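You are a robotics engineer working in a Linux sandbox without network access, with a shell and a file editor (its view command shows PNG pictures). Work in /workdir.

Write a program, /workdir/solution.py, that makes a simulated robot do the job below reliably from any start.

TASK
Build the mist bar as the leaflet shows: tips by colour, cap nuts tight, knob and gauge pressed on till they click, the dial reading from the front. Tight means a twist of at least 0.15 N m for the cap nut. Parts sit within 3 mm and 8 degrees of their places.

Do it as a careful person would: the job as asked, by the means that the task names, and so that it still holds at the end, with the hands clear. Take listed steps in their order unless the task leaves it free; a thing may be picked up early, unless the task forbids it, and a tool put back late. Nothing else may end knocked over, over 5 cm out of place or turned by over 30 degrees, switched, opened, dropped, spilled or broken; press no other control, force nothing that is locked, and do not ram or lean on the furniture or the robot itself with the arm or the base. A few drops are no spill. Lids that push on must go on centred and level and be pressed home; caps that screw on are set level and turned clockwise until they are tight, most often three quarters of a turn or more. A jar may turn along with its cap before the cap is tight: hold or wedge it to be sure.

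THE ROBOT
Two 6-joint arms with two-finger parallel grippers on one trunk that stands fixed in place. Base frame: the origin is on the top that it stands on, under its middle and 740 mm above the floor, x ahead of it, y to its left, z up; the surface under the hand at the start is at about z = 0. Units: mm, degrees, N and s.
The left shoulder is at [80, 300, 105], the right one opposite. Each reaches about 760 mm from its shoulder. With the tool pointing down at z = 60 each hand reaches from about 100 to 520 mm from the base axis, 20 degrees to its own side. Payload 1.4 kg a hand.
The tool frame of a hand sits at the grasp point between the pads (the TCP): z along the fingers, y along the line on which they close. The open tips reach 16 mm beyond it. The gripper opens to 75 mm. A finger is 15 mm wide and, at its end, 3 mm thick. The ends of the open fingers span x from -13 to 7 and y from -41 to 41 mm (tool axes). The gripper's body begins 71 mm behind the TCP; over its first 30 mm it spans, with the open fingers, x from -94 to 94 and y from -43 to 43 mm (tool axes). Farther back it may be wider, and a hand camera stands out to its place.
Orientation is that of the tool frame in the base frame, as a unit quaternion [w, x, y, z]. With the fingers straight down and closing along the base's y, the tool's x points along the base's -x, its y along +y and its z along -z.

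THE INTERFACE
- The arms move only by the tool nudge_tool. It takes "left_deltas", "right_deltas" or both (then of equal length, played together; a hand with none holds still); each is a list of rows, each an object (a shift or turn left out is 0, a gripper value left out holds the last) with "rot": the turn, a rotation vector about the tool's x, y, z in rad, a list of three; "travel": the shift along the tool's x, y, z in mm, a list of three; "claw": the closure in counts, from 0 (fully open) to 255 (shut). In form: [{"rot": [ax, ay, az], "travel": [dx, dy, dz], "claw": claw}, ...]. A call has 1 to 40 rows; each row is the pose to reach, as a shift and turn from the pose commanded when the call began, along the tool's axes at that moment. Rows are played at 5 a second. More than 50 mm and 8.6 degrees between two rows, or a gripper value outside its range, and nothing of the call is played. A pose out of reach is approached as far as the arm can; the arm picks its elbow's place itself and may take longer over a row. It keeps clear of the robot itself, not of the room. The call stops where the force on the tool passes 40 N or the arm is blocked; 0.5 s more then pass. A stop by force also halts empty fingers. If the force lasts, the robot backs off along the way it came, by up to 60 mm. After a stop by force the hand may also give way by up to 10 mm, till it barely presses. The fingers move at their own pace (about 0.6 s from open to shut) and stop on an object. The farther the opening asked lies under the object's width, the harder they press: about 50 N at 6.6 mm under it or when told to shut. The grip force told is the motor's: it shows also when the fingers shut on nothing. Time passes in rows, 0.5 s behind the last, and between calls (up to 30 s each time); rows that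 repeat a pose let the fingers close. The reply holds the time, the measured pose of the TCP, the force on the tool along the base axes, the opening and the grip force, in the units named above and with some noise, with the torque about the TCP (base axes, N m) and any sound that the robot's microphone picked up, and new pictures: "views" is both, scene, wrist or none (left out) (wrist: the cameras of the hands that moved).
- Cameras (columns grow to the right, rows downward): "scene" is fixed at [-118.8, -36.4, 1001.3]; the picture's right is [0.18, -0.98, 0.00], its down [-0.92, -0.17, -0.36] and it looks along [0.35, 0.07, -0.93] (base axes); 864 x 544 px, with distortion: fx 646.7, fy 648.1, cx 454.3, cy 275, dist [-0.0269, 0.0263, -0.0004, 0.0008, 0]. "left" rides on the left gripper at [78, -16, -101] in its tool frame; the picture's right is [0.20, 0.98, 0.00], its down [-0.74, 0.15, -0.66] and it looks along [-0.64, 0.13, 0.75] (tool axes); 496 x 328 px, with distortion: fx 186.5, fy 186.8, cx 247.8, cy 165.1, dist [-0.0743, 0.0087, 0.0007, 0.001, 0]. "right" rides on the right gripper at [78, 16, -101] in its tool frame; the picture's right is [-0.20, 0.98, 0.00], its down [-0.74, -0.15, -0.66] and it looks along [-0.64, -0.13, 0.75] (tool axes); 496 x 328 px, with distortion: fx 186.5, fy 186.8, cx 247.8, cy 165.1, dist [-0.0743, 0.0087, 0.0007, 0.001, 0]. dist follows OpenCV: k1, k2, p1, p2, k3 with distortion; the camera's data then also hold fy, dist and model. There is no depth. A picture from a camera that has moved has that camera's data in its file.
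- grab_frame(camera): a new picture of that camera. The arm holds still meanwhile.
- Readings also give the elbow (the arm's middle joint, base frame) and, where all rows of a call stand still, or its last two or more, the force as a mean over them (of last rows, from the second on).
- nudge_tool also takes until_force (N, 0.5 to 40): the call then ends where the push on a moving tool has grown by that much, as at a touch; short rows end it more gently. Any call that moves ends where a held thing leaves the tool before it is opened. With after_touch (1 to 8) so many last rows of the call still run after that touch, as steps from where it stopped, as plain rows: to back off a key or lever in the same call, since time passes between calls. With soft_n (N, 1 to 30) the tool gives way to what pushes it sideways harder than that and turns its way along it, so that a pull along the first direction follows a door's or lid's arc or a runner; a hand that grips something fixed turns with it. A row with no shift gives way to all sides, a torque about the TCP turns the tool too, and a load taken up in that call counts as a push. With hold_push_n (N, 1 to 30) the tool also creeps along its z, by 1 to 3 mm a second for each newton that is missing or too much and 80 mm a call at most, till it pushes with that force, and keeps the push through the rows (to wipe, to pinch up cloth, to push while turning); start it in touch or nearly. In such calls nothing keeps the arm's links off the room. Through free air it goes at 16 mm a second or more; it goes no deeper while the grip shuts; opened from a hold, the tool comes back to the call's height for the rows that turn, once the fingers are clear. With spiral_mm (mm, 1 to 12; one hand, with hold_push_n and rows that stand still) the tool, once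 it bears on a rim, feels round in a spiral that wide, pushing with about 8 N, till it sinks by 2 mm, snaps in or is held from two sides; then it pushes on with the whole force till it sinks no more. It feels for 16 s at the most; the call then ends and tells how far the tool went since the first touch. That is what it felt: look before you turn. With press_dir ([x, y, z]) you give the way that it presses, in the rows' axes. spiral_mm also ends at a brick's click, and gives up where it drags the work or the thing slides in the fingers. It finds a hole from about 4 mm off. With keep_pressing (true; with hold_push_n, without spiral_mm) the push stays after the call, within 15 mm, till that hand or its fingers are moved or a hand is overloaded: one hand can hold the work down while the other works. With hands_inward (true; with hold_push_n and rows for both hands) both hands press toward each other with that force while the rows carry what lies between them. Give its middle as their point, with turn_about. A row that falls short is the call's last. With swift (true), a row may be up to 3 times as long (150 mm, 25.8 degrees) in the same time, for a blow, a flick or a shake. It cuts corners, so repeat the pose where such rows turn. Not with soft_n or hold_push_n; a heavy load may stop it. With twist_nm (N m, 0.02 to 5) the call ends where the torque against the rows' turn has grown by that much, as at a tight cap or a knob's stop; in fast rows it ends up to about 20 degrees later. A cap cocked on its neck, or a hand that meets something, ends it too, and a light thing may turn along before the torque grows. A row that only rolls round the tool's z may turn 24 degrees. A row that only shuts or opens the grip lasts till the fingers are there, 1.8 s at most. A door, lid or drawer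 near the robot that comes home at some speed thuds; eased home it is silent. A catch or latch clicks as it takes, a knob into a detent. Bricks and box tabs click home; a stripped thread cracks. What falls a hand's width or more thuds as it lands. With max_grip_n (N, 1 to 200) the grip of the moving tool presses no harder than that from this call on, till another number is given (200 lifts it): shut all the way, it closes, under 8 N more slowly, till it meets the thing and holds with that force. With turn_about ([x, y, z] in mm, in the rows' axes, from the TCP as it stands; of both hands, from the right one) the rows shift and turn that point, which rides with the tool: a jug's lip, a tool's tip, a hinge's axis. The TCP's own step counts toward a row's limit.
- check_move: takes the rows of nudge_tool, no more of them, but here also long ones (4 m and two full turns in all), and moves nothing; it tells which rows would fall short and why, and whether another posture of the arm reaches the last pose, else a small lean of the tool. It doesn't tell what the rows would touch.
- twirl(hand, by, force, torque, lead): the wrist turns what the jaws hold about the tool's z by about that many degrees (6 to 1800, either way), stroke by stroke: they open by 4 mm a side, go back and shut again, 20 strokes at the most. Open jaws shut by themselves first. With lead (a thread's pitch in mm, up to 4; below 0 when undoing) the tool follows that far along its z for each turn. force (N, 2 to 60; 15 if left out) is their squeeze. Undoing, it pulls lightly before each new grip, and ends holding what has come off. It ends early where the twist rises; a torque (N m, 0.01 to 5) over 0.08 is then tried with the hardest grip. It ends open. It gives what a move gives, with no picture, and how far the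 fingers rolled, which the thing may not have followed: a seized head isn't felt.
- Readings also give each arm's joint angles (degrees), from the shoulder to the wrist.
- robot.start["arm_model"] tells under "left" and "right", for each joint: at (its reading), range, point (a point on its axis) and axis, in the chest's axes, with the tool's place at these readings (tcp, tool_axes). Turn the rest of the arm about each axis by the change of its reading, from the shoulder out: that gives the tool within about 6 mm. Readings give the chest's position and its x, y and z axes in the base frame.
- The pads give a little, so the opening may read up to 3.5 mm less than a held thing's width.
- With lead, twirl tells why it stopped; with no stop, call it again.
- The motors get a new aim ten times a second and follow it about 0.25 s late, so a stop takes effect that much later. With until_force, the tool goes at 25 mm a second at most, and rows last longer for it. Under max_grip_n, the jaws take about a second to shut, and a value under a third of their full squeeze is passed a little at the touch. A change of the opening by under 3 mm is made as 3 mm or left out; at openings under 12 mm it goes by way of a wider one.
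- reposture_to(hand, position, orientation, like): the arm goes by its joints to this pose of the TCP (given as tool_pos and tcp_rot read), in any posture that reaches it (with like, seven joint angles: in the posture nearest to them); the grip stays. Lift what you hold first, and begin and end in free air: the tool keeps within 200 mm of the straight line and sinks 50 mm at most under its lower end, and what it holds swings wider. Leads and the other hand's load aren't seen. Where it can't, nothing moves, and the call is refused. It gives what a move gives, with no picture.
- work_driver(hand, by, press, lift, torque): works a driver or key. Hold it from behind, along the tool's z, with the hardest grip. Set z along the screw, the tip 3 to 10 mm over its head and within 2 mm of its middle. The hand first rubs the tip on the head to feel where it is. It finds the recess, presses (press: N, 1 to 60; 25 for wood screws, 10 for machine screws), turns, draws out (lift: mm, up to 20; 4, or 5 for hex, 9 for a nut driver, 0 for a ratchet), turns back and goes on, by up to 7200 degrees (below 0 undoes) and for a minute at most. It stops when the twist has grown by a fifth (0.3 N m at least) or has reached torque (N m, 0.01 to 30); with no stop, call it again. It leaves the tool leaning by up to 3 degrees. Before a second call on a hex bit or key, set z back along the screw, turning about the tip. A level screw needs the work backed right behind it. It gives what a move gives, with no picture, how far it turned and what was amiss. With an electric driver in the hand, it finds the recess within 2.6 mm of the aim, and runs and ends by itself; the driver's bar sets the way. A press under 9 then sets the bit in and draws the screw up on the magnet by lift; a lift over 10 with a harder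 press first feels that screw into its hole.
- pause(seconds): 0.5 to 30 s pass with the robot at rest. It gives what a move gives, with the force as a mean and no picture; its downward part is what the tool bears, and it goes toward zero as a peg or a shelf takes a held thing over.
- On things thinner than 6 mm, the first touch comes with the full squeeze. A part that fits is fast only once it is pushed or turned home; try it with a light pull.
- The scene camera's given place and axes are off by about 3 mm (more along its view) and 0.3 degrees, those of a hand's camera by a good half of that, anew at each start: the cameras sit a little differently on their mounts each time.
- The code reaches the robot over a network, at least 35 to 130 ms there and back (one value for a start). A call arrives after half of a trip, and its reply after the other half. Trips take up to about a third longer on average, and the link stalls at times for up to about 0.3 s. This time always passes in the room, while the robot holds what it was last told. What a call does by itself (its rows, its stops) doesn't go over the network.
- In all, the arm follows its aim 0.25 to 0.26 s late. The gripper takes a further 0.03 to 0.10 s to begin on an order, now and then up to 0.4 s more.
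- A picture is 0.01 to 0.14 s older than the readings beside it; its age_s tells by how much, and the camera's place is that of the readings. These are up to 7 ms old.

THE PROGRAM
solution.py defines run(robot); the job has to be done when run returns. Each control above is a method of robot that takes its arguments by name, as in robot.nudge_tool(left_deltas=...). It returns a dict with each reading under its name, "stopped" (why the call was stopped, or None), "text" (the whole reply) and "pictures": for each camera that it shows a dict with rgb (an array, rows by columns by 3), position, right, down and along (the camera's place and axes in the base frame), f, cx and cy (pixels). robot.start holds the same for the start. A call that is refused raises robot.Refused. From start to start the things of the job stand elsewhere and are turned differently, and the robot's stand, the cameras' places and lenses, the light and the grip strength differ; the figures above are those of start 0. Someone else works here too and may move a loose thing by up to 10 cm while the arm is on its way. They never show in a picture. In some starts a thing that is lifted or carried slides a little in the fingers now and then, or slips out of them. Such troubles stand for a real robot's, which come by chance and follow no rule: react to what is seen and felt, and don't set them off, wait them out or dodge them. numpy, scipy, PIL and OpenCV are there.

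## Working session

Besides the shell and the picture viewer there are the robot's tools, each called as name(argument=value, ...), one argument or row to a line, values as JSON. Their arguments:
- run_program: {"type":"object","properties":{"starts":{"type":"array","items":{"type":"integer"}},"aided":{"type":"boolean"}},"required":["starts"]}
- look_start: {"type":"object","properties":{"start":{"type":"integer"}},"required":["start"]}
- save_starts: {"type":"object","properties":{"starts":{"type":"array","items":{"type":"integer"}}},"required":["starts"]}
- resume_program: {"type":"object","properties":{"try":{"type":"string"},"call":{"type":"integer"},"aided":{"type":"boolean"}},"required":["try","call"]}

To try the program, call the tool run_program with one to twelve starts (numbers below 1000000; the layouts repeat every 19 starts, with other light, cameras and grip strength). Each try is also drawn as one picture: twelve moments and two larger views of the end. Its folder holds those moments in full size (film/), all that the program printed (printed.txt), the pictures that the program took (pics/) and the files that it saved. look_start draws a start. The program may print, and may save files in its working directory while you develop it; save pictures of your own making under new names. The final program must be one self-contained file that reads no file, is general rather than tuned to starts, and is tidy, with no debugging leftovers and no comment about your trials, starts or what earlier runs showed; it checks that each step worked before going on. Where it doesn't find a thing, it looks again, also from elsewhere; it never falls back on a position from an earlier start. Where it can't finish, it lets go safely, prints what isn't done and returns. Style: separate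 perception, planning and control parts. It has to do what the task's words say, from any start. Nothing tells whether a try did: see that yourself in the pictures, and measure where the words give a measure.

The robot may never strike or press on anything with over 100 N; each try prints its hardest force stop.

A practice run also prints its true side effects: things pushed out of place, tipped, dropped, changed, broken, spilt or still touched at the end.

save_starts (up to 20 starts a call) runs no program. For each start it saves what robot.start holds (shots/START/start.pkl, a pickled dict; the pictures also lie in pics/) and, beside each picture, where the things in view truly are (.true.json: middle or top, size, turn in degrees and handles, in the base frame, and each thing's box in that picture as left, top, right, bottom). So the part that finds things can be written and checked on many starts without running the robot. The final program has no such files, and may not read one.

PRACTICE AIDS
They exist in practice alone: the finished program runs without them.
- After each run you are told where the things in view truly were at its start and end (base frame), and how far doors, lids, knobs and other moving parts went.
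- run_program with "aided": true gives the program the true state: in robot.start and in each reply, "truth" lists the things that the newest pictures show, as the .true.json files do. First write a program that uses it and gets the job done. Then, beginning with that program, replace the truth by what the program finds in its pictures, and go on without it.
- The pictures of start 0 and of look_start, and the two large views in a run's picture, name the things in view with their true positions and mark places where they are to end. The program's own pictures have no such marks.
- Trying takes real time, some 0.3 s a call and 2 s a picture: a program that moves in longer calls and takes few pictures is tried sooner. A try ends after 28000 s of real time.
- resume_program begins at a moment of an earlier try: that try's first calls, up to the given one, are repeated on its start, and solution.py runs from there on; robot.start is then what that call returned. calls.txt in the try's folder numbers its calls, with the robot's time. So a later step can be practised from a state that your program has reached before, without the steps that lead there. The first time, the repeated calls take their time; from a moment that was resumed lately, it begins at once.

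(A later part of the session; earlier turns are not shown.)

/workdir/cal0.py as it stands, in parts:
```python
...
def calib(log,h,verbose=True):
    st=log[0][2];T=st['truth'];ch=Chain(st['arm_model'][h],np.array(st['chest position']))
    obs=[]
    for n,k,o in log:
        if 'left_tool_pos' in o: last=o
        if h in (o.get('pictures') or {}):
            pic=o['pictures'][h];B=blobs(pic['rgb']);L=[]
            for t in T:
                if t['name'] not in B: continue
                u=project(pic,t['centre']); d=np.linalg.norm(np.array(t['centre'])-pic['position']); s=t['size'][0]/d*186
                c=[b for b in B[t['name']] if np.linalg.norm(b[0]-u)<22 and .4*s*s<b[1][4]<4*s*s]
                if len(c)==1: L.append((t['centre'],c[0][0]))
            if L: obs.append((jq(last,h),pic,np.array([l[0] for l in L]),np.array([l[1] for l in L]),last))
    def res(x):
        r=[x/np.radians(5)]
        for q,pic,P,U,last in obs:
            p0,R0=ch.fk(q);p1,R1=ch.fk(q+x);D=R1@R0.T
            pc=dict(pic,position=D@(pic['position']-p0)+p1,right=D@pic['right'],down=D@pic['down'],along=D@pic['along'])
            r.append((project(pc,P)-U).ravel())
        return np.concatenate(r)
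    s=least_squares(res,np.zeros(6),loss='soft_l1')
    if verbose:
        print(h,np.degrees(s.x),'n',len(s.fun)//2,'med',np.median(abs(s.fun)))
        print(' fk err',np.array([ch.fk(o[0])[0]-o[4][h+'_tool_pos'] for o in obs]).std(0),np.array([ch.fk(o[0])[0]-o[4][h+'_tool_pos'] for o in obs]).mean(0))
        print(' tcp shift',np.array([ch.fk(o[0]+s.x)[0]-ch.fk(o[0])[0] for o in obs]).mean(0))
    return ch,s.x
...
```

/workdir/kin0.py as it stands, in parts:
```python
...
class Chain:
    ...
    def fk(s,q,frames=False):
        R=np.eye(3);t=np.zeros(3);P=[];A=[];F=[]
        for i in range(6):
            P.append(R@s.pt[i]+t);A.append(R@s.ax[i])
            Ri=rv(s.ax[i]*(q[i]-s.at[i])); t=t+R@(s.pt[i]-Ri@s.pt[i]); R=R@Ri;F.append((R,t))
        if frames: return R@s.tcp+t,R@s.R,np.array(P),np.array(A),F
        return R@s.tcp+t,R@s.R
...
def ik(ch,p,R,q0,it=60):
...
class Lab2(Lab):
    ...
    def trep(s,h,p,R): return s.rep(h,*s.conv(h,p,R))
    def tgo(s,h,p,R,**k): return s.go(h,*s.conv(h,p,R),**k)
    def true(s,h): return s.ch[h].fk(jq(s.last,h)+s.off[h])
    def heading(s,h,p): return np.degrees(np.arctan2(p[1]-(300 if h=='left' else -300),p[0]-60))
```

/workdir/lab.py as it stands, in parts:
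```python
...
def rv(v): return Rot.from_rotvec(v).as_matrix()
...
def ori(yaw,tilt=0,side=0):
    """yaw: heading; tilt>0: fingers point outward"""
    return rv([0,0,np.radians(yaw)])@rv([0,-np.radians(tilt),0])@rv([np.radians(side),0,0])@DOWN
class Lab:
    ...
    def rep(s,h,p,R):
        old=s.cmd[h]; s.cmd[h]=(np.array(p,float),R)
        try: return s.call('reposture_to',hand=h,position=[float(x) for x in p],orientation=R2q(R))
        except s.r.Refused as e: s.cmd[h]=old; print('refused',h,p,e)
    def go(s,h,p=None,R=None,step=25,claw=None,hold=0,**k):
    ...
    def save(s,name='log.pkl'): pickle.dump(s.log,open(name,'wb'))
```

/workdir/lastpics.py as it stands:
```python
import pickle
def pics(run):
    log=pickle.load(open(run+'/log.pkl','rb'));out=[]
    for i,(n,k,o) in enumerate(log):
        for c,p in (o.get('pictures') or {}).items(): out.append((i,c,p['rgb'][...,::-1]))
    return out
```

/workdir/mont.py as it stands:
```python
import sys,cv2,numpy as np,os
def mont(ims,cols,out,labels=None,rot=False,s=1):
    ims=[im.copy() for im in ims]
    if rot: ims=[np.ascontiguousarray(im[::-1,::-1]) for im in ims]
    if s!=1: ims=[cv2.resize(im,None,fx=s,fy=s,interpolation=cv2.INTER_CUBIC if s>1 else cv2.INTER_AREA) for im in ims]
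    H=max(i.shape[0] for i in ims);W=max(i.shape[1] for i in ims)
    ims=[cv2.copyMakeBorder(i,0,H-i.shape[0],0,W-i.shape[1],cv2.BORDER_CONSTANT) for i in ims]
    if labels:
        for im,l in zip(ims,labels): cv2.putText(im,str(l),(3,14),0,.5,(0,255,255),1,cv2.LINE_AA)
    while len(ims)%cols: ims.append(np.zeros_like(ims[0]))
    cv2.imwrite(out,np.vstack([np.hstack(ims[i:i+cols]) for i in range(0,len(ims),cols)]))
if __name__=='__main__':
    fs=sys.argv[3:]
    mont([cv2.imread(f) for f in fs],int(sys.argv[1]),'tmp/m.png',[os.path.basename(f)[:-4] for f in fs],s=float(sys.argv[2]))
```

View /workdir/tmp/m.png

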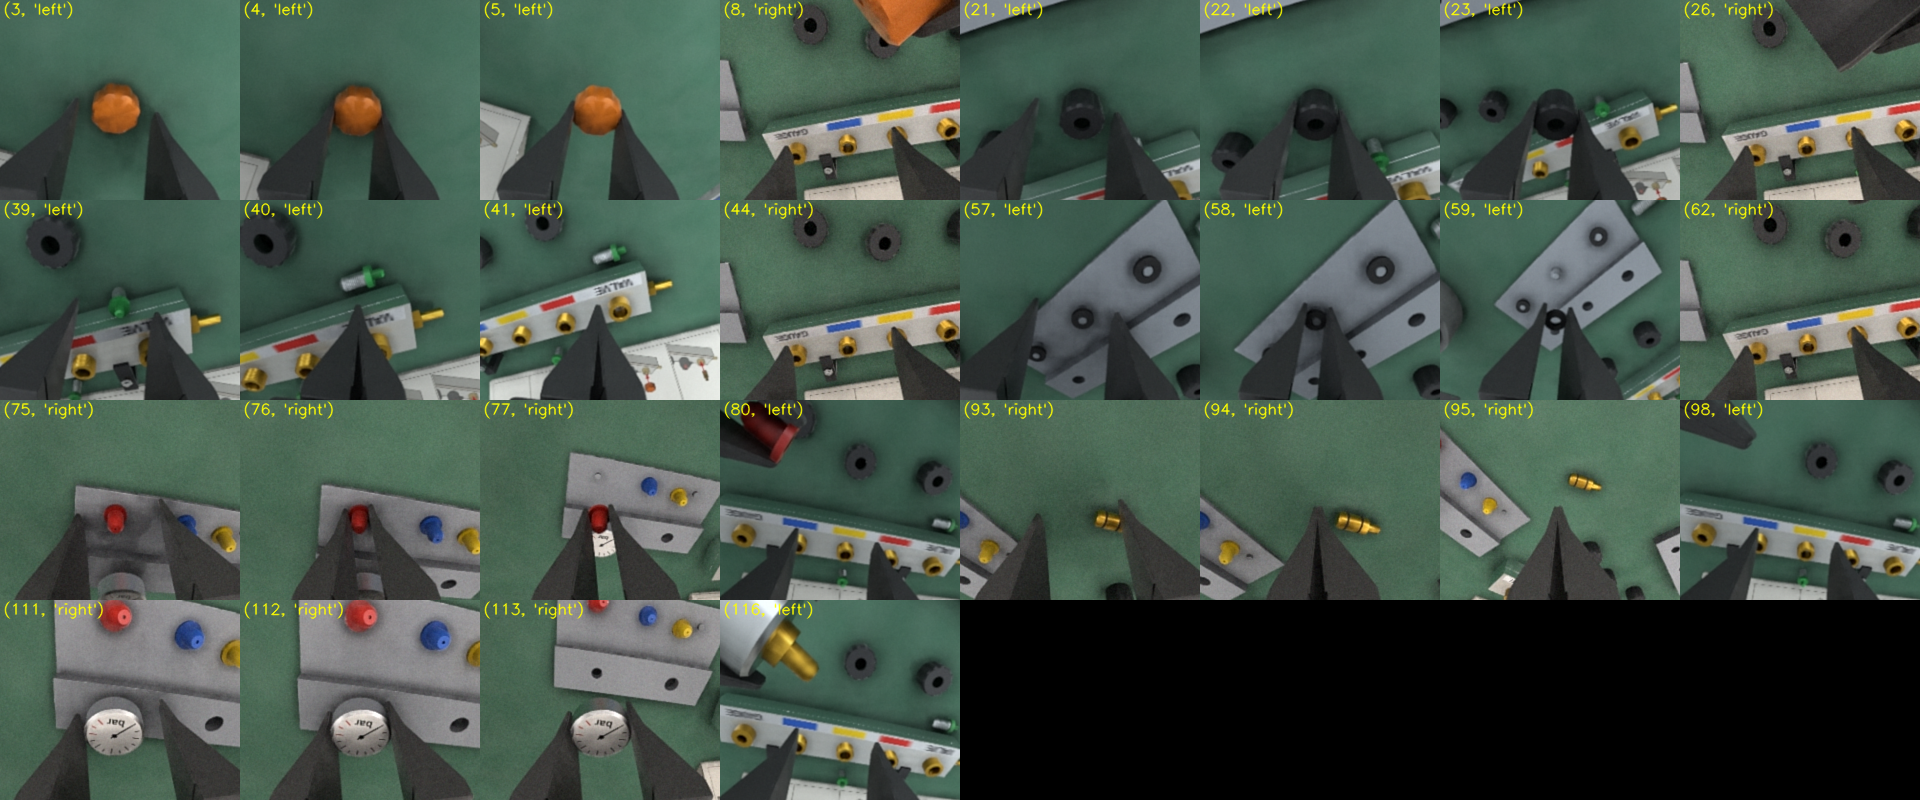

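```bash
cd /workdir; python3 -c "
from lastpics import *
from mont import *
P=pics('runs/003_start0')[3:]
sel=[p for i,p in enumerate(P) if i%6 in(4,5) and i//6 in(0,1,3,4,6)]
mont([p[2][0:150,0:496] for i,p in enumerate(sel)],2,'tmp/m.png',[(p[0],p[1]) for p in sel],s=1.7)
"
```

```text
(no output)
```

View /workdir/tmp/m.png

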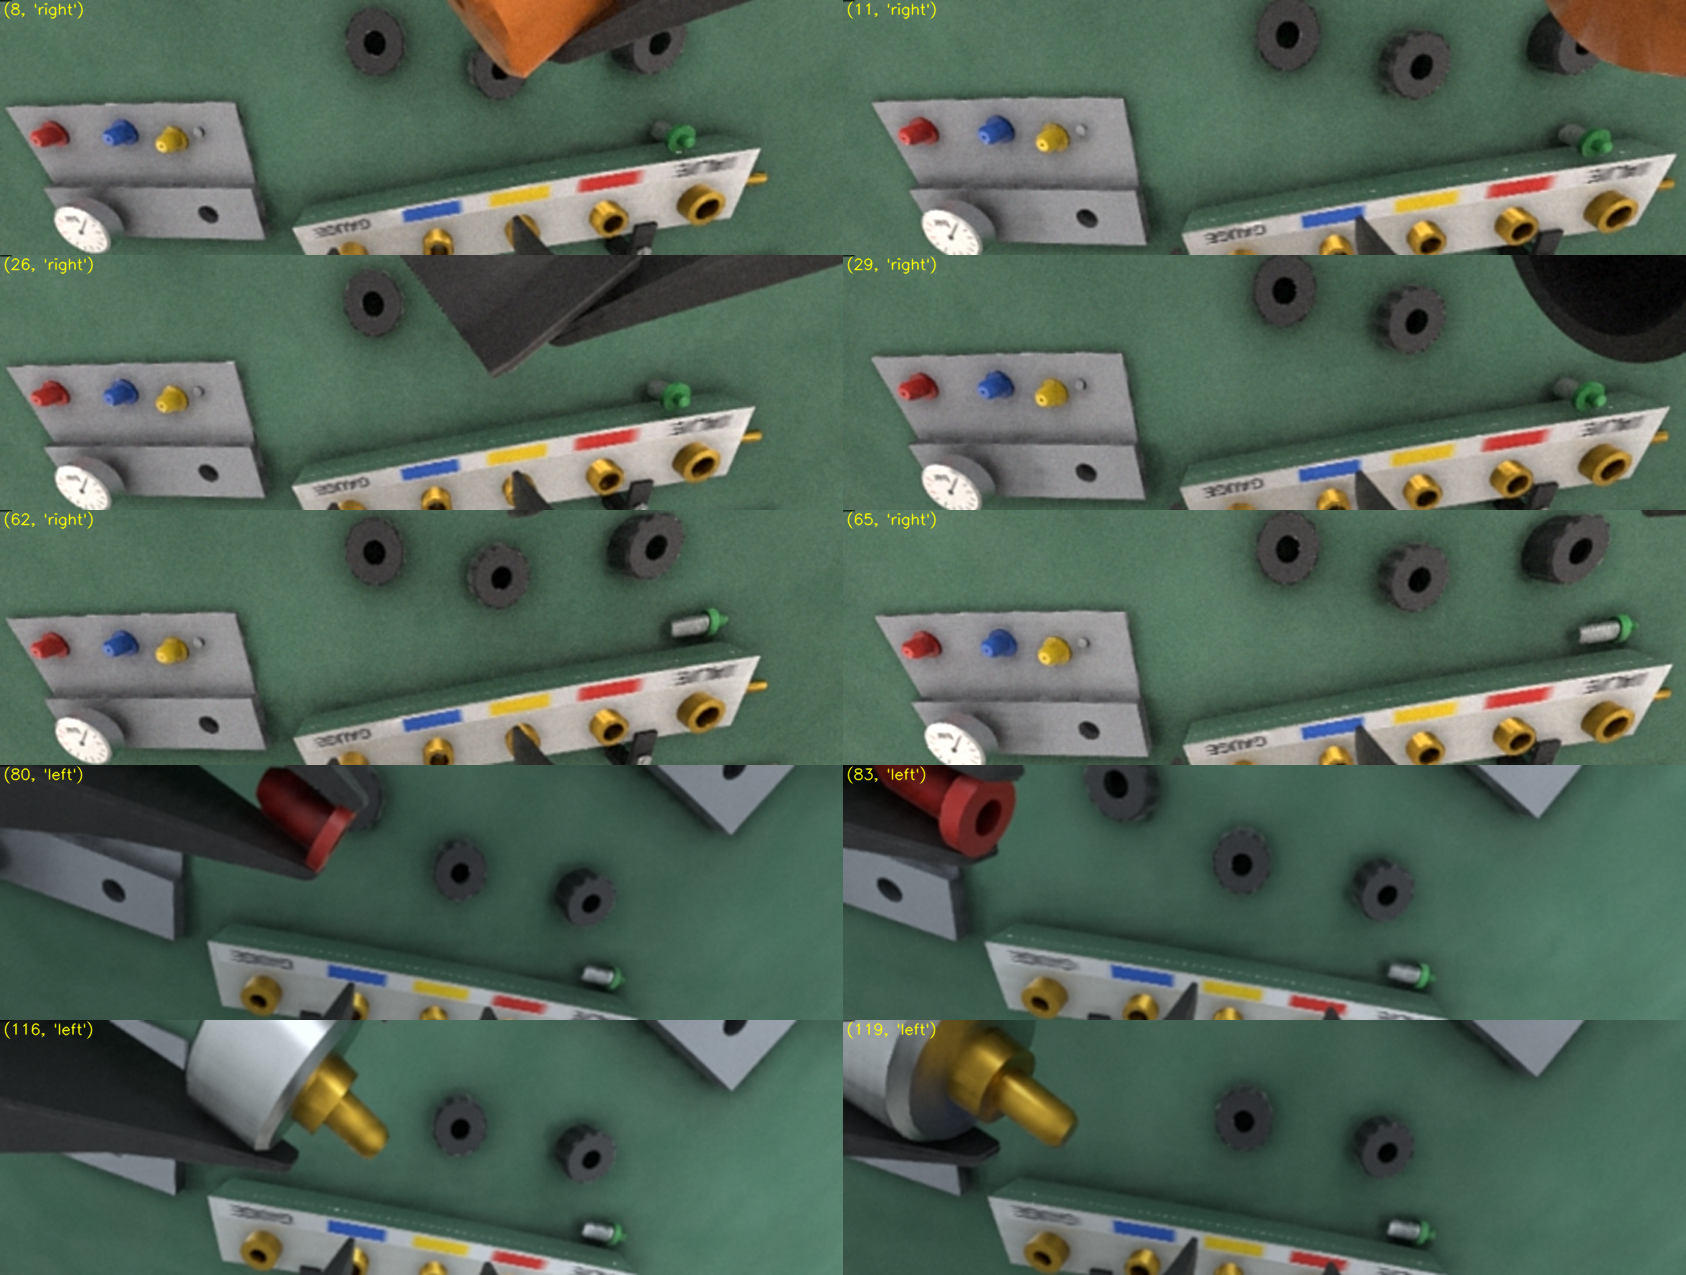

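```bash
cd /workdir; cat > solution.py <<'E'
import sys, os
sys.path.insert(0,'/workdir')
from kin0 import *
def run(robot):
    L=Lab2(robot,dict(left=[-1.21,-0.83,1.11,-1.22,-2.77,0.88],right=[-0.76,3.47,-5.04,5.53,1.1,-0.91]))
    try:
      for h,xy,z,name,cl in [('right',(188,-139),42,'spool',130),('left',(334,148),35,'str',160),('left',(387,363),22,'knob',60),('left',(277,121),26,'nut',60),('left',(125,130),24,'seal',130),('right',(247,-274),24,'tip',130),('right',(309,-274),42,'gauge',60)]:
        g='right' if h=='left' else 'left'; sg=1 if h=='left' else -1
        R=ori(L.heading(h,xy)); p=np.array([*xy,z],float)
        L.trep(h,p+[0,0,90],R); L.tgo(h,p+[0,0,30],R,claw=cl,views='wrist'); L.tgo(h,p,R,step=10,hold=1,views='wrist')
        L.go(h,claw=255,max_grip_n=15,hold=5,views='wrist')
        L.tgo(h,p+[0,0,90],R,views='wrist'); print(name,L.last[h+'_width'],[t for t in L.last['truth'] if t['centre'][2]>50],L.true(h)[0])
        c=np.array([250,0,200.])
        Rh=ori(-58*sg,90); L.tgo(h,(250,100*sg,150),ori(-45*sg,40));L.tgo(h,c-Rh[:,2]*18,Rh)
        for dx,dy,dz in((-28,10,55),(-10,-45,35)):
            Ro=ori(0 if dy>0 else 25*sg,0); po=c+[dx,dy*sg,dz]-Ro@[78,16*sg,-101]
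            L.trep(g,po+[0,-100*sg,0],Ro); L.tgo(g,po,Ro,views='wrist',hold=1); L.tgo(g,po+[0,-120*sg,0],Ro)
        L.trep(g,(330,-300*sg,140),ori(0))
        L.tgo(h,(250,100*sg,150),ori(-45*sg,40))
        L.tgo(h,p+[0,0,90],R); L.tgo(h,p+[0,0,10],R); L.tgo(h,p,R,step=5,hold=1); L.go(h,claw=cl,hold=3); L.tgo(h,p+[0,0,90],R,claw=cl)
    finally: L.save()
E
```

```text
(no output)
```

run_program(
  starts=[0],
  aided=true,
)

```text
start 0: the program ran to its end; ended at 237 s after 140 calls; force stops 0; side effects: none; picture: runs/004_start0/film.png
truly, at the start (base frame, mm): green strainer middle [447.0, 53.0, 18.0], turned 67.0 degrees; black seal middle [138.0, 180.0, 14.0], turned -104.0 degrees; red spray tip middle [247.0, -274.0, 13.0], turned -104.0 degrees; green strainer middle [157.0, 232.0, 8.0], turned 3.0 degrees; black seal middle [124.0, 127.0, 14.0], turned -104.0 degrees; yellow spray tip middle [274.0, -187.0, 13.0], turned 83.0 degrees; green strainer middle [334.0, 148.0, 18.0], turned -13.0 degrees; black seal middle [110.0, 74.0, 14.0], turned -104.0 degrees; blue spray tip middle [260.0, -221.0, 13.0], turned -104.0 degrees; brass valve spool middle [188.0, -139.0, 19.0], turned 89.0 degrees; cap nut middle [277.0, 121.0, 13.0], turned -172.0 degrees; cap nut middle [277.0, 33.0, 13.0], turned -97.0 degrees; cap nut middle [252.0, -33.0, 13.0], turned 89.0 degrees; orange valve knob middle [387.0, 363.0, 9.0], turned 127.0 degrees; pressure gauge middle [309.0, -274.0, 23.0], turned -104.0 degrees; tip board middle [291.0, -229.0, 7.0], turned -104.0 degrees
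truly, at the end (base frame, mm): green strainer middle [447.0, 53.0, 18.0], turned 67.0 degrees; black seal middle [137.0, 180.0, 14.0], turned -104.0 degrees; red spray tip middle [246.0, -268.0, 15.0], turned -107.0 degrees; green strainer middle [157.0, 232.0, 8.0], turned 3.0 degrees; black seal middle [124.0, 126.0, 14.0], turned -101.0 degrees; yellow spray tip middle [273.0, -187.0, 13.0], turned 83.0 degrees; green strainer middle [325.0, 138.0, 8.0], turned -23.0 degrees; black seal middle [109.0, 73.0, 14.0], turned -104.0 degrees; blue spray tip middle [260.0, -221.0, 13.0], turned -104.0 degrees; brass valve spool middle [189.0, -138.0, 19.0], turned 84.0 degrees; cap nut middle [274.0, 119.0, 13.0], turned -172.0 degrees; cap nut middle [277.0, 33.0, 13.0], turned -97.0 degrees; cap nut middle [252.0, -33.0, 13.0], turned 89.0 degrees; orange valve knob middle [388.0, 362.0, 9.0], turned 126.0 degrees; pressure gauge middle [306.0, -269.0, 33.0], turned -105.0 degrees; tip board middle [291.0, -228.0, 7.0], turned -104.0 degrees
spool 13.5 [{'name': 'brass valve spool', 'centre': [195.0, -140.0, 105.0], 'size': [14.0, 14.0, 38.0], 'yaw': 87.0, 'tilt': 16, 'foot_top_z': [84.0, 125.0]}] [ 187.79 -138.74  128.79]
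IK miss left [300.   6. 154.] 0.12232210133322269
IK miss left [317.45  26.54 134.  ] 0.003864496653916502
str 0.3 [] [335.04 150.01 123.08]
IK miss right [300.  -6. 154.] 0.12335895415469778
IK miss right [317.45 -26.54 134.  ] 0.004604814360033915
knob 33.3 [{'name': 'orange valve knob', 'centre': [386.0, 365.0, 95.0], 'size': [34.0, 34.0, 18.0], 'yaw': 127.0, 'tilt': 0, 'foot_top_z': [86.0, 104.0]}] [385.36 362.81 108.45]
IK miss right [300.  -6. 154.] 0.12335895415469668
IK miss right [317.45 -26.54 134.  ] 0.004604814360034683
nut 31.2 [{'name': 'cap nut', 'centre': [276.0, 119.0, 100.0], 'size': [32.0, 32.0, 25.0], 'yaw': -172.0, 'tilt': 0, 'foot_top_z': [87.0, 113.0]}] [277.77 120.58 112.87]
IK miss right [300.  -6. 154.] 0.12335895415469608
IK miss right [317.45 -26.54 134.  ] 0.004604814360035005
seal 15.9 [{'name': 'black seal', 'centre': [123.0, 125.0, 101.0], 'size': [17.0, 17.0, 4.0], 'yaw': -101.0, 'tilt': 2, 'foot_top_z': [99.0, 104.0]}] [125.33 130.86 111.96]
IK miss right [300.  -6. 154.] 0.1233589541546974
IK miss right [317.45 -26.54 134.  ] 0.004604814360034326
tip 15.6 [{'name': 'red spray tip', 'centre': [247.0, -275.0, 93.0], 'size': [17.0, 17.0, 18.0], 'yaw': -105.0, 'tilt': 13, 'foot_top_z': [82.0, 105.0]}] [ 245.1  -276.32  111.98]
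IK miss left [300.   6. 154.] 0.12232210133322284
IK miss left [317.45  26.54 134.  ] 0.0038644966539151983
gauge 39.9 [{'name': 'pressure gauge', 'centre': [312.0, -272.0, 108.0], 'size': [40.0, 40.0, 38.0], 'yaw': -105.0, 'tilt': 2, 'foot_top_z': [88.0, 128.0]}] [ 309.21 -275.25  129.88]
IK miss left [300.   6. 154.] 0.12232210133322406
IK miss left [317.45  26.54 134.  ] 0.0038644966539151983
```

```bash
cd /workdir; python3 -c "
from lastpics import *
from mont import *
P=pics('runs/004_start0')[3:]
sel=[p for i,p in enumerate(P) if i%6 in(4,5)]
mont([p[2][0:190,60:436] for i,p in enumerate(sel)],4,'tmp/m.png',[(p[0],p[1]) for p in sel],s=1.25)
"
```

```text
(no output)
```

View /workdir/tmp/m.png

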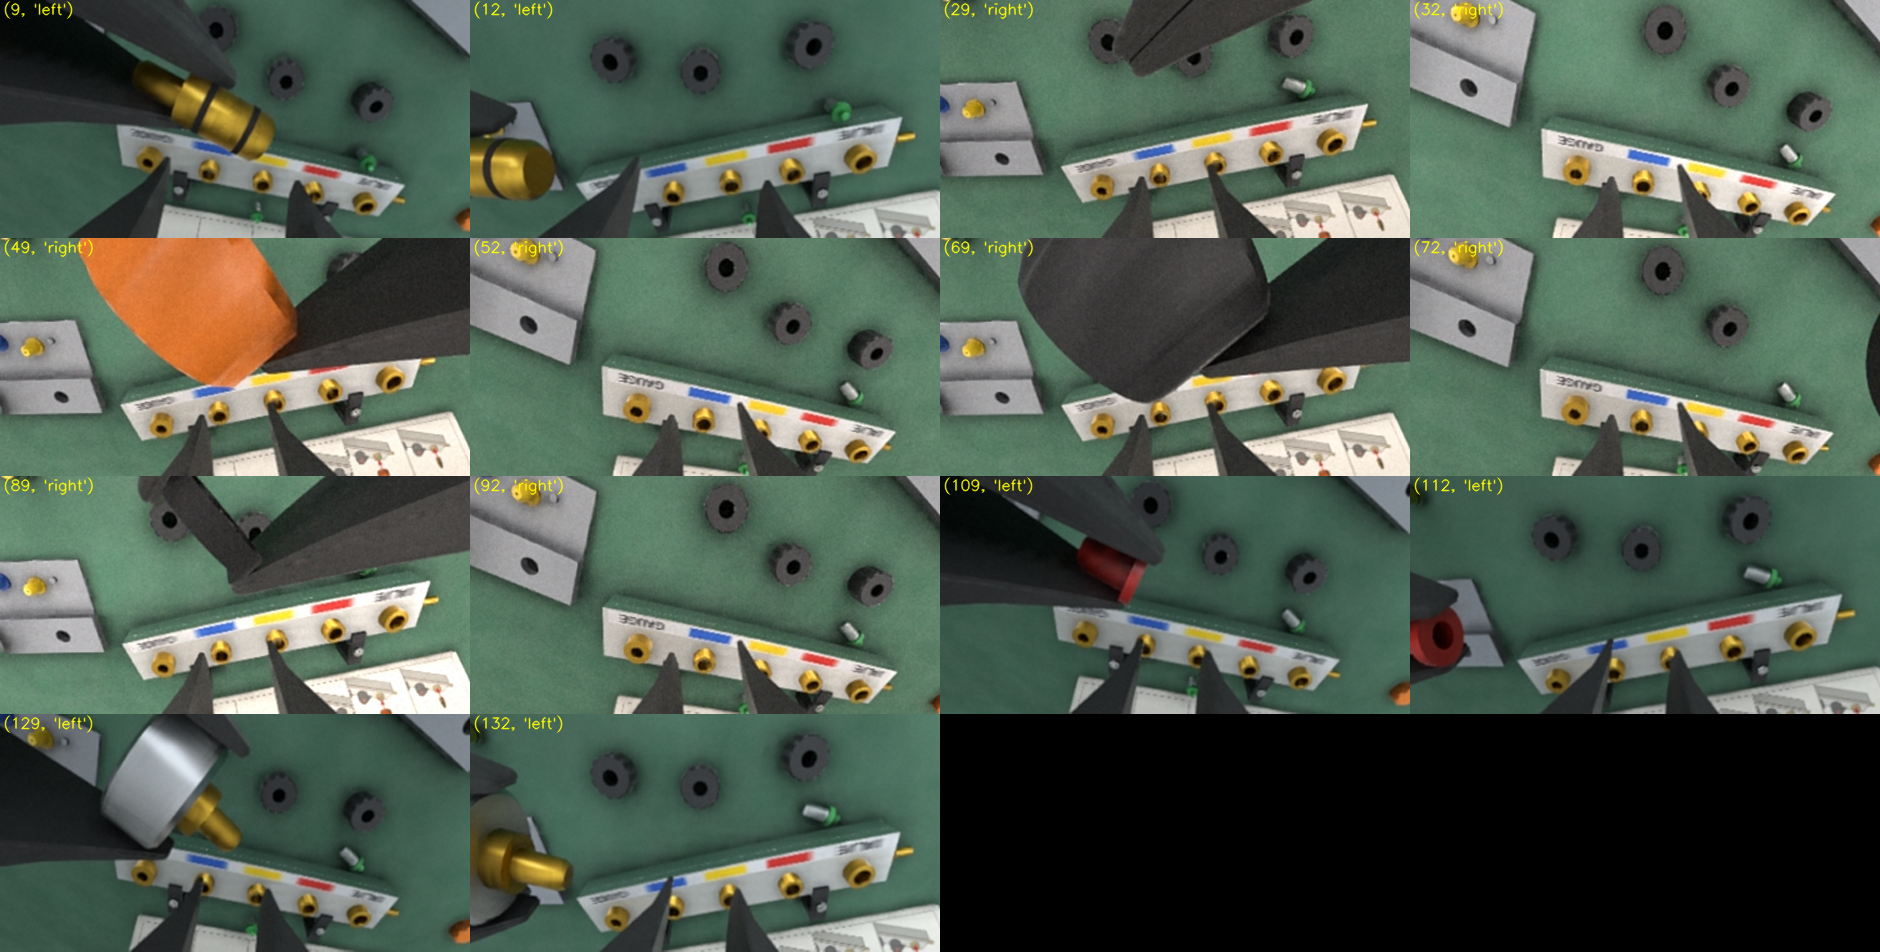

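```bash
cd /workdir; cat > solution.py <<'E'
import sys, os, io, contextlib
sys.path.insert(0,'/workdir')
from kin0 import *
def run(robot):
    L=Lab2(robot,dict(left=[0]*6,right=[0]*6))
    rng=np.random.default_rng(int(abs(robot.start['left_tool_pos'][2])*10))
    T=robot.start['truth']
    nuts=[t['centre'][1] for t in T if t['name']=='cap nut']; ybar=np.mean(nuts)
    try:
      for h,sg in(('left',1),('right',-1)):
        g='right' if h=='left' else 'left'
        L.rep(g,(250,-sg*480,150),ori(-sg*43))
        L.rep(h,(260,sg*300,150),ori(0))
        for c in (0,85,170,215,255): L.go(h,claw=c,hold=4,views='wrist')
        n=0
        while n<36:
            p=np.array([rng.uniform(150,335),rng.uniform(-20,380)*sg,rng.uniform(90,170)])
            hd=L.heading(h,p)
            if np.hypot(p[0]-60,p[1]-sg*300)<170 or np.hypot(*p[:2])<230: continue
            if n%3: yaw=np.degrees(np.arctan2(ybar-p[1],450-p[0]))+rng.uniform(-40,40)
            else: yaw=hd+rng.uniform(-90,90)
            R=ori(yaw,rng.uniform(-25,20),rng.uniform(-15,15))
            q,e=ik(L.ch[h],p,R,np.radians([0,20,85,70,90,0]))
            if e>1e-3 or (q-L.ch[h].lim[:,0]).min()<.12 or (L.ch[h].lim[:,1]-q).min()<.12: continue
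            if L.ch[h].fk(q,True)[2][4][0]>410: continue
            L.go(h,p,R,hold=2,views='wrist'); n+=1
            if n%6==0:
                for k in range(3):
                    L.go(h,p+rng.normal(0,3,3),R@rv(rng.normal(0,.015,3)),hold=2,views='wrist')
        L.rep(h,(260,sg*300,150),ori(0))
    finally: L.save()
E
```

```text
(no output)
```

run_program(
  starts=[0,1,5,15],
  aided=true,
)

```text
start 0: the program ran to its end; ended at 303 s after 124 calls; force stops 0; side effects: none; picture: runs/005_start0/film.png
truly, at the start (base frame, mm): green strainer middle [447.0, 53.0, 18.0], turned 67.0 degrees; black seal middle [138.0, 180.0, 14.0], turned -104.0 degrees; red spray tip middle [247.0, -274.0, 13.0], turned -104.0 degrees; green strainer middle [157.0, 232.0, 8.0], turned 3.0 degrees; black seal middle [124.0, 127.0, 14.0], turned -104.0 degrees; yellow spray tip middle [274.0, -187.0, 13.0], turned 83.0 degrees; green strainer middle [334.0, 148.0, 18.0], turned -13.0 degrees; black seal middle [110.0, 74.0, 14.0], turned -104.0 degrees; blue spray tip middle [260.0, -221.0, 13.0], turned -104.0 degrees; brass valve spool middle [188.0, -139.0, 19.0], turned 89.0 degrees; cap nut middle [277.0, 121.0, 13.0], turned -172.0 degrees; cap nut middle [277.0, 33.0, 13.0], turned -97.0 degrees; cap nut middle [252.0, -33.0, 13.0], turned 89.0 degrees; orange valve knob middle [387.0, 363.0, 9.0], turned 127.0 degrees; pressure gauge middle [309.0, -274.0, 23.0], turned -104.0 degrees; tip board middle [291.0, -229.0, 7.0], turned -104.0 degrees
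truly, at the end (base frame, mm): green strainer middle [447.0, 53.0, 18.0], turned 67.0 degrees; black seal middle [138.0, 180.0, 14.0], turned -104.0 degrees; red spray tip middle [247.0, -274.0, 13.0], turned -104.0 degrees; green strainer middle [157.0, 232.0, 8.0], turned 3.0 degrees; black seal middle [124.0, 127.0, 14.0], turned -104.0 degrees; yellow spray tip middle [274.0, -187.0, 13.0], turned 83.0 degrees; green strainer middle [334.0, 148.0, 18.0], turned -13.0 degrees; black seal middle [110.0, 74.0, 14.0], turned -104.0 degrees; blue spray tip middle [260.0, -221.0, 13.0], turned -104.0 degrees; brass valve spool middle [188.0, -139.0, 19.0], turned 89.0 degrees; cap nut middle [277.0, 121.0, 13.0], turned -172.0 degrees; cap nut middle [277.0, 33.0, 13.0], turned -97.0 degrees; cap nut middle [252.0, -33.0, 13.0], turned 89.0 degrees; orange valve knob middle [387.0, 363.0, 9.0], turned 127.0 degrees; pressure gauge middle [309.0, -274.0, 23.0], turned -104.0 degrees; tip board middle [291.0, -229.0, 7.0], turned -104.0 degrees

start 1: the program ran to its end; ended at 276 s after 124 calls; force stops 0; side effects: none; picture: runs/005_start1/film.png
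truly, at the start (base frame, mm): green strainer middle [434.0, 304.0, 18.0], turned -176.0 degrees; black seal middle [232.0, 195.0, 14.0], turned -90.0 degrees; red spray tip middle [319.0, -376.0, 13.0], turned -111.0 degrees; green strainer middle [109.0, 73.0, 18.0], turned -130.0 degrees; black seal middle [232.0, 140.0, 14.0], turned -90.0 degrees; yellow spray tip middle [138.0, -48.0, 9.0], turned 26.0 degrees; green strainer middle [429.0, 164.0, 18.0], turned 99.0 degrees; black seal middle [232.0, 85.0, 14.0], turned -90.0 degrees; blue spray tip middle [338.0, -324.0, 13.0], turned -111.0 degrees; brass valve spool middle [407.0, 92.0, 19.0], turned 137.0 degrees; cap nut middle [218.0, -3.0, 13.0], turned -151.0 degrees; cap nut middle [195.0, -59.0, 13.0], turned -86.0 degrees; orange valve knob middle [367.0, 204.0, 9.0], turned 110.0 degrees; pressure gauge middle [380.0, -383.0, 23.0], turned -111.0 degrees; tip board middle [368.0, -335.0, 7.0], turned -111.0 degrees; strainer board middle [258.0, 140.0, 9.0], turned -90.0 degrees
truly, at the end (base frame, mm): black seal middle [232.0, 195.0, 14.0], turned -90.0 degrees; red spray tip middle [319.0, -376.0, 13.0], turned -111.0 degrees; green strainer middle [109.0, 73.0, 18.0], turned -130.0 degrees; black seal middle [232.0, 140.0, 14.0], turned -90.0 degrees; yellow spray tip middle [138.0, -48.0, 9.0], turned 26.0 degrees; black seal middle [232.0, 85.0, 14.0], turned -90.0 degrees; blue spray tip middle [338.0, -324.0, 13.0], turned -111.0 degrees; brass valve spool middle [407.0, 92.0, 19.0], turned 137.0 degrees; cap nut middle [218.0, -3.0, 13.0], turned -151.0 degrees; cap nut middle [301.0, -69.0, 13.0], turned -87.0 degrees; cap nut middle [195.0, -59.0, 13.0], turned -86.0 degrees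; pressure gauge middle [380.0, -383.0, 23.0], turned -111.0 degrees; tip board middle [368.0, -335.0, 7.0], turned -111.0 degrees; strainer board middle [258.0, 140.0, 9.0], turned -90.0 degrees

start 5: the program ran to its end; ended at 303 s after 124 calls; force stops 0; side effects: none; picture: runs/005_start5/film.png
truly, at the start (base frame, mm): green strainer middle [104.0, 122.0, 18.0], turned -28.0 degrees; black seal middle [264.0, 201.0, 14.0], turned -97.0 degrees; red spray tip middle [191.0, -348.0, 13.0], turned -86.0 degrees; green strainer middle [384.0, 146.0, 18.0], turned -149.0 degrees; black seal middle [256.0, 147.0, 14.0], turned -97.0 degrees; yellow spray tip middle [202.0, -261.0, 13.0], turned -166.0 degrees; green strainer middle [462.0, 92.0, 18.0], turned -54.0 degrees; black seal middle [249.0, 92.0, 14.0], turned -97.0 degrees; blue spray tip middle [187.0, -293.0, 13.0], turned -86.0 degrees; brass valve spool middle [119.0, -121.0, 19.0], turned 176.0 degrees; cap nut middle [247.0, 1.0, 13.0], turned -138.0 degrees; cap nut middle [276.0, -61.0, 13.0], turned -79.0 degrees; cap nut middle [211.0, -89.0, 13.0], turned -100.0 degrees; orange valve knob middle [494.0, 164.0, 9.0], turned 89.0 degrees; pressure gauge middle [250.0, -329.0, 23.0], turned -86.0 degrees; tip board middle [219.0, -291.0, 7.0], turned -86.0 degrees
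truly, at the end (base frame, mm): green strainer middle [104.0, 122.0, 18.0], turned -28.0 degrees; black seal middle [264.0, 201.0, 14.0], turned -97.0 degrees; red spray tip middle [191.0, -348.0, 13.0], turned -86.0 degrees; green strainer middle [384.0, 146.0, 18.0], turned -149.0 degrees; black seal middle [256.0, 147.0, 14.0], turned -97.0 degrees; yellow spray tip middle [202.0, -261.0, 13.0], turned -166.0 degrees; green strainer middle [462.0, 92.0, 18.0], turned -54.0 degrees; black seal middle [249.0, 92.0, 14.0], turned -97.0 degrees; blue spray tip middle [187.0, -293.0, 13.0], turned -86.0 degrees; brass valve spool middle [119.0, -121.0, 19.0], turned 176.0 degrees; cap nut middle [247.0, 1.0, 13.0], turned -138.0 degrees; cap nut middle [276.0, -61.0, 13.0], turned -79.0 degrees; cap nut middle [211.0, -89.0, 13.0], turned -100.0 degrees; orange valve knob middle [494.0, 164.0, 9.0], turned 89.0 degrees; pressure gauge middle [250.0, -329.0, 23.0], turned -86.0 degrees; tip board middle [219.0, -291.0, 7.0], turned -86.0 degrees

start 15: the program ran to its end; ended at 291 s after 124 calls; force stops 0; side effects: none; picture: runs/005_start15/film.png
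truly, at the start (base frame, mm): green strainer middle [155.0, 194.0, 18.0], turned -177.0 degrees; black seal middle [232.0, 245.0, 14.0], turned -90.0 degrees; red spray tip middle [155.0, -241.0, 13.0], turned -152.0 degrees; green strainer middle [195.0, 9.0, 18.0], turned 89.0 degrees; black seal middle [232.0, 190.0, 14.0], turned -90.0 degrees; yellow spray tip middle [176.0, -65.0, 9.0], turned -82.0 degrees; green strainer middle [375.0, 212.0, 18.0], turned -165.0 degrees; black seal middle [232.0, 135.0, 14.0], turned -90.0 degrees; blue spray tip middle [179.0, -216.0, 13.0], turned -115.0 degrees; brass valve spool middle [160.0, 131.0, 19.0], turned -12.0 degrees; cap nut middle [291.0, 54.0, 13.0], turned -100.0 degrees; cap nut middle [283.0, 1.0, 13.0], turned -76.0 degrees; cap nut middle [288.0, -67.0, 13.0], turned -75.0 degrees; orange valve knob middle [392.0, 276.0, 9.0], turned -105.0 degrees; pressure gauge middle [216.0, -278.0, 23.0], turned -115.0 degrees; strainer board middle [258.0, 190.0, 9.0], turned -90.0 degrees
truly, at the end (base frame, mm): green strainer middle [155.0, 194.0, 18.0], turned -177.0 degrees; black seal middle [232.0, 245.0, 14.0], turned -90.0 degrees; red spray tip middle [155.0, -241.0, 13.0], turned -152.0 degrees; green strainer middle [195.0, 9.0, 18.0], turned 89.0 degrees; black seal middle [232.0, 190.0, 14.0], turned -90.0 degrees; yellow spray tip middle [176.0, -65.0, 9.0], turned -82.0 degrees; green strainer middle [375.0, 212.0, 18.0], turned -165.0 degrees; black seal middle [232.0, 135.0, 14.0], turned -90.0 degrees; blue spray tip middle [179.0, -216.0, 13.0], turned -115.0 degrees; brass valve spool middle [160.0, 131.0, 19.0], turned -12.0 degrees; cap nut middle [235.0, 54.0, 13.0], turned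 -99.0 degrees; cap nut middle [283.0, 1.0, 13.0], turned -76.0 degrees; cap nut middle [288.0, -67.0, 13.0], turned -75.0 degrees; orange valve knob middle [392.0, 276.0, 9.0], turned -105.0 degrees; pressure gauge middle [216.0, -278.0, 23.0], turned -115.0 degrees; tip board middle [208.0, -230.0, 7.0], turned -115.0 degrees
```

```bash
cd /workdir
python3 -c "
from mont import *
a=cv2.imread('shots/17/pics/000_scene.png')[240:510,420:710]
b=cv2.imread('shots/10/pics/000_scene.png')[210:480,280:570]
c=cv2.imread('shots/18/pics/000_scene.png')[250:520,300:590]
d=cv2.imread('shots/2/pics/000_scene.png')[220:490,310:600]
mont([a,b,c,d],2,'tmp/m.png',s=3)
"
```

```text
(no output)
```

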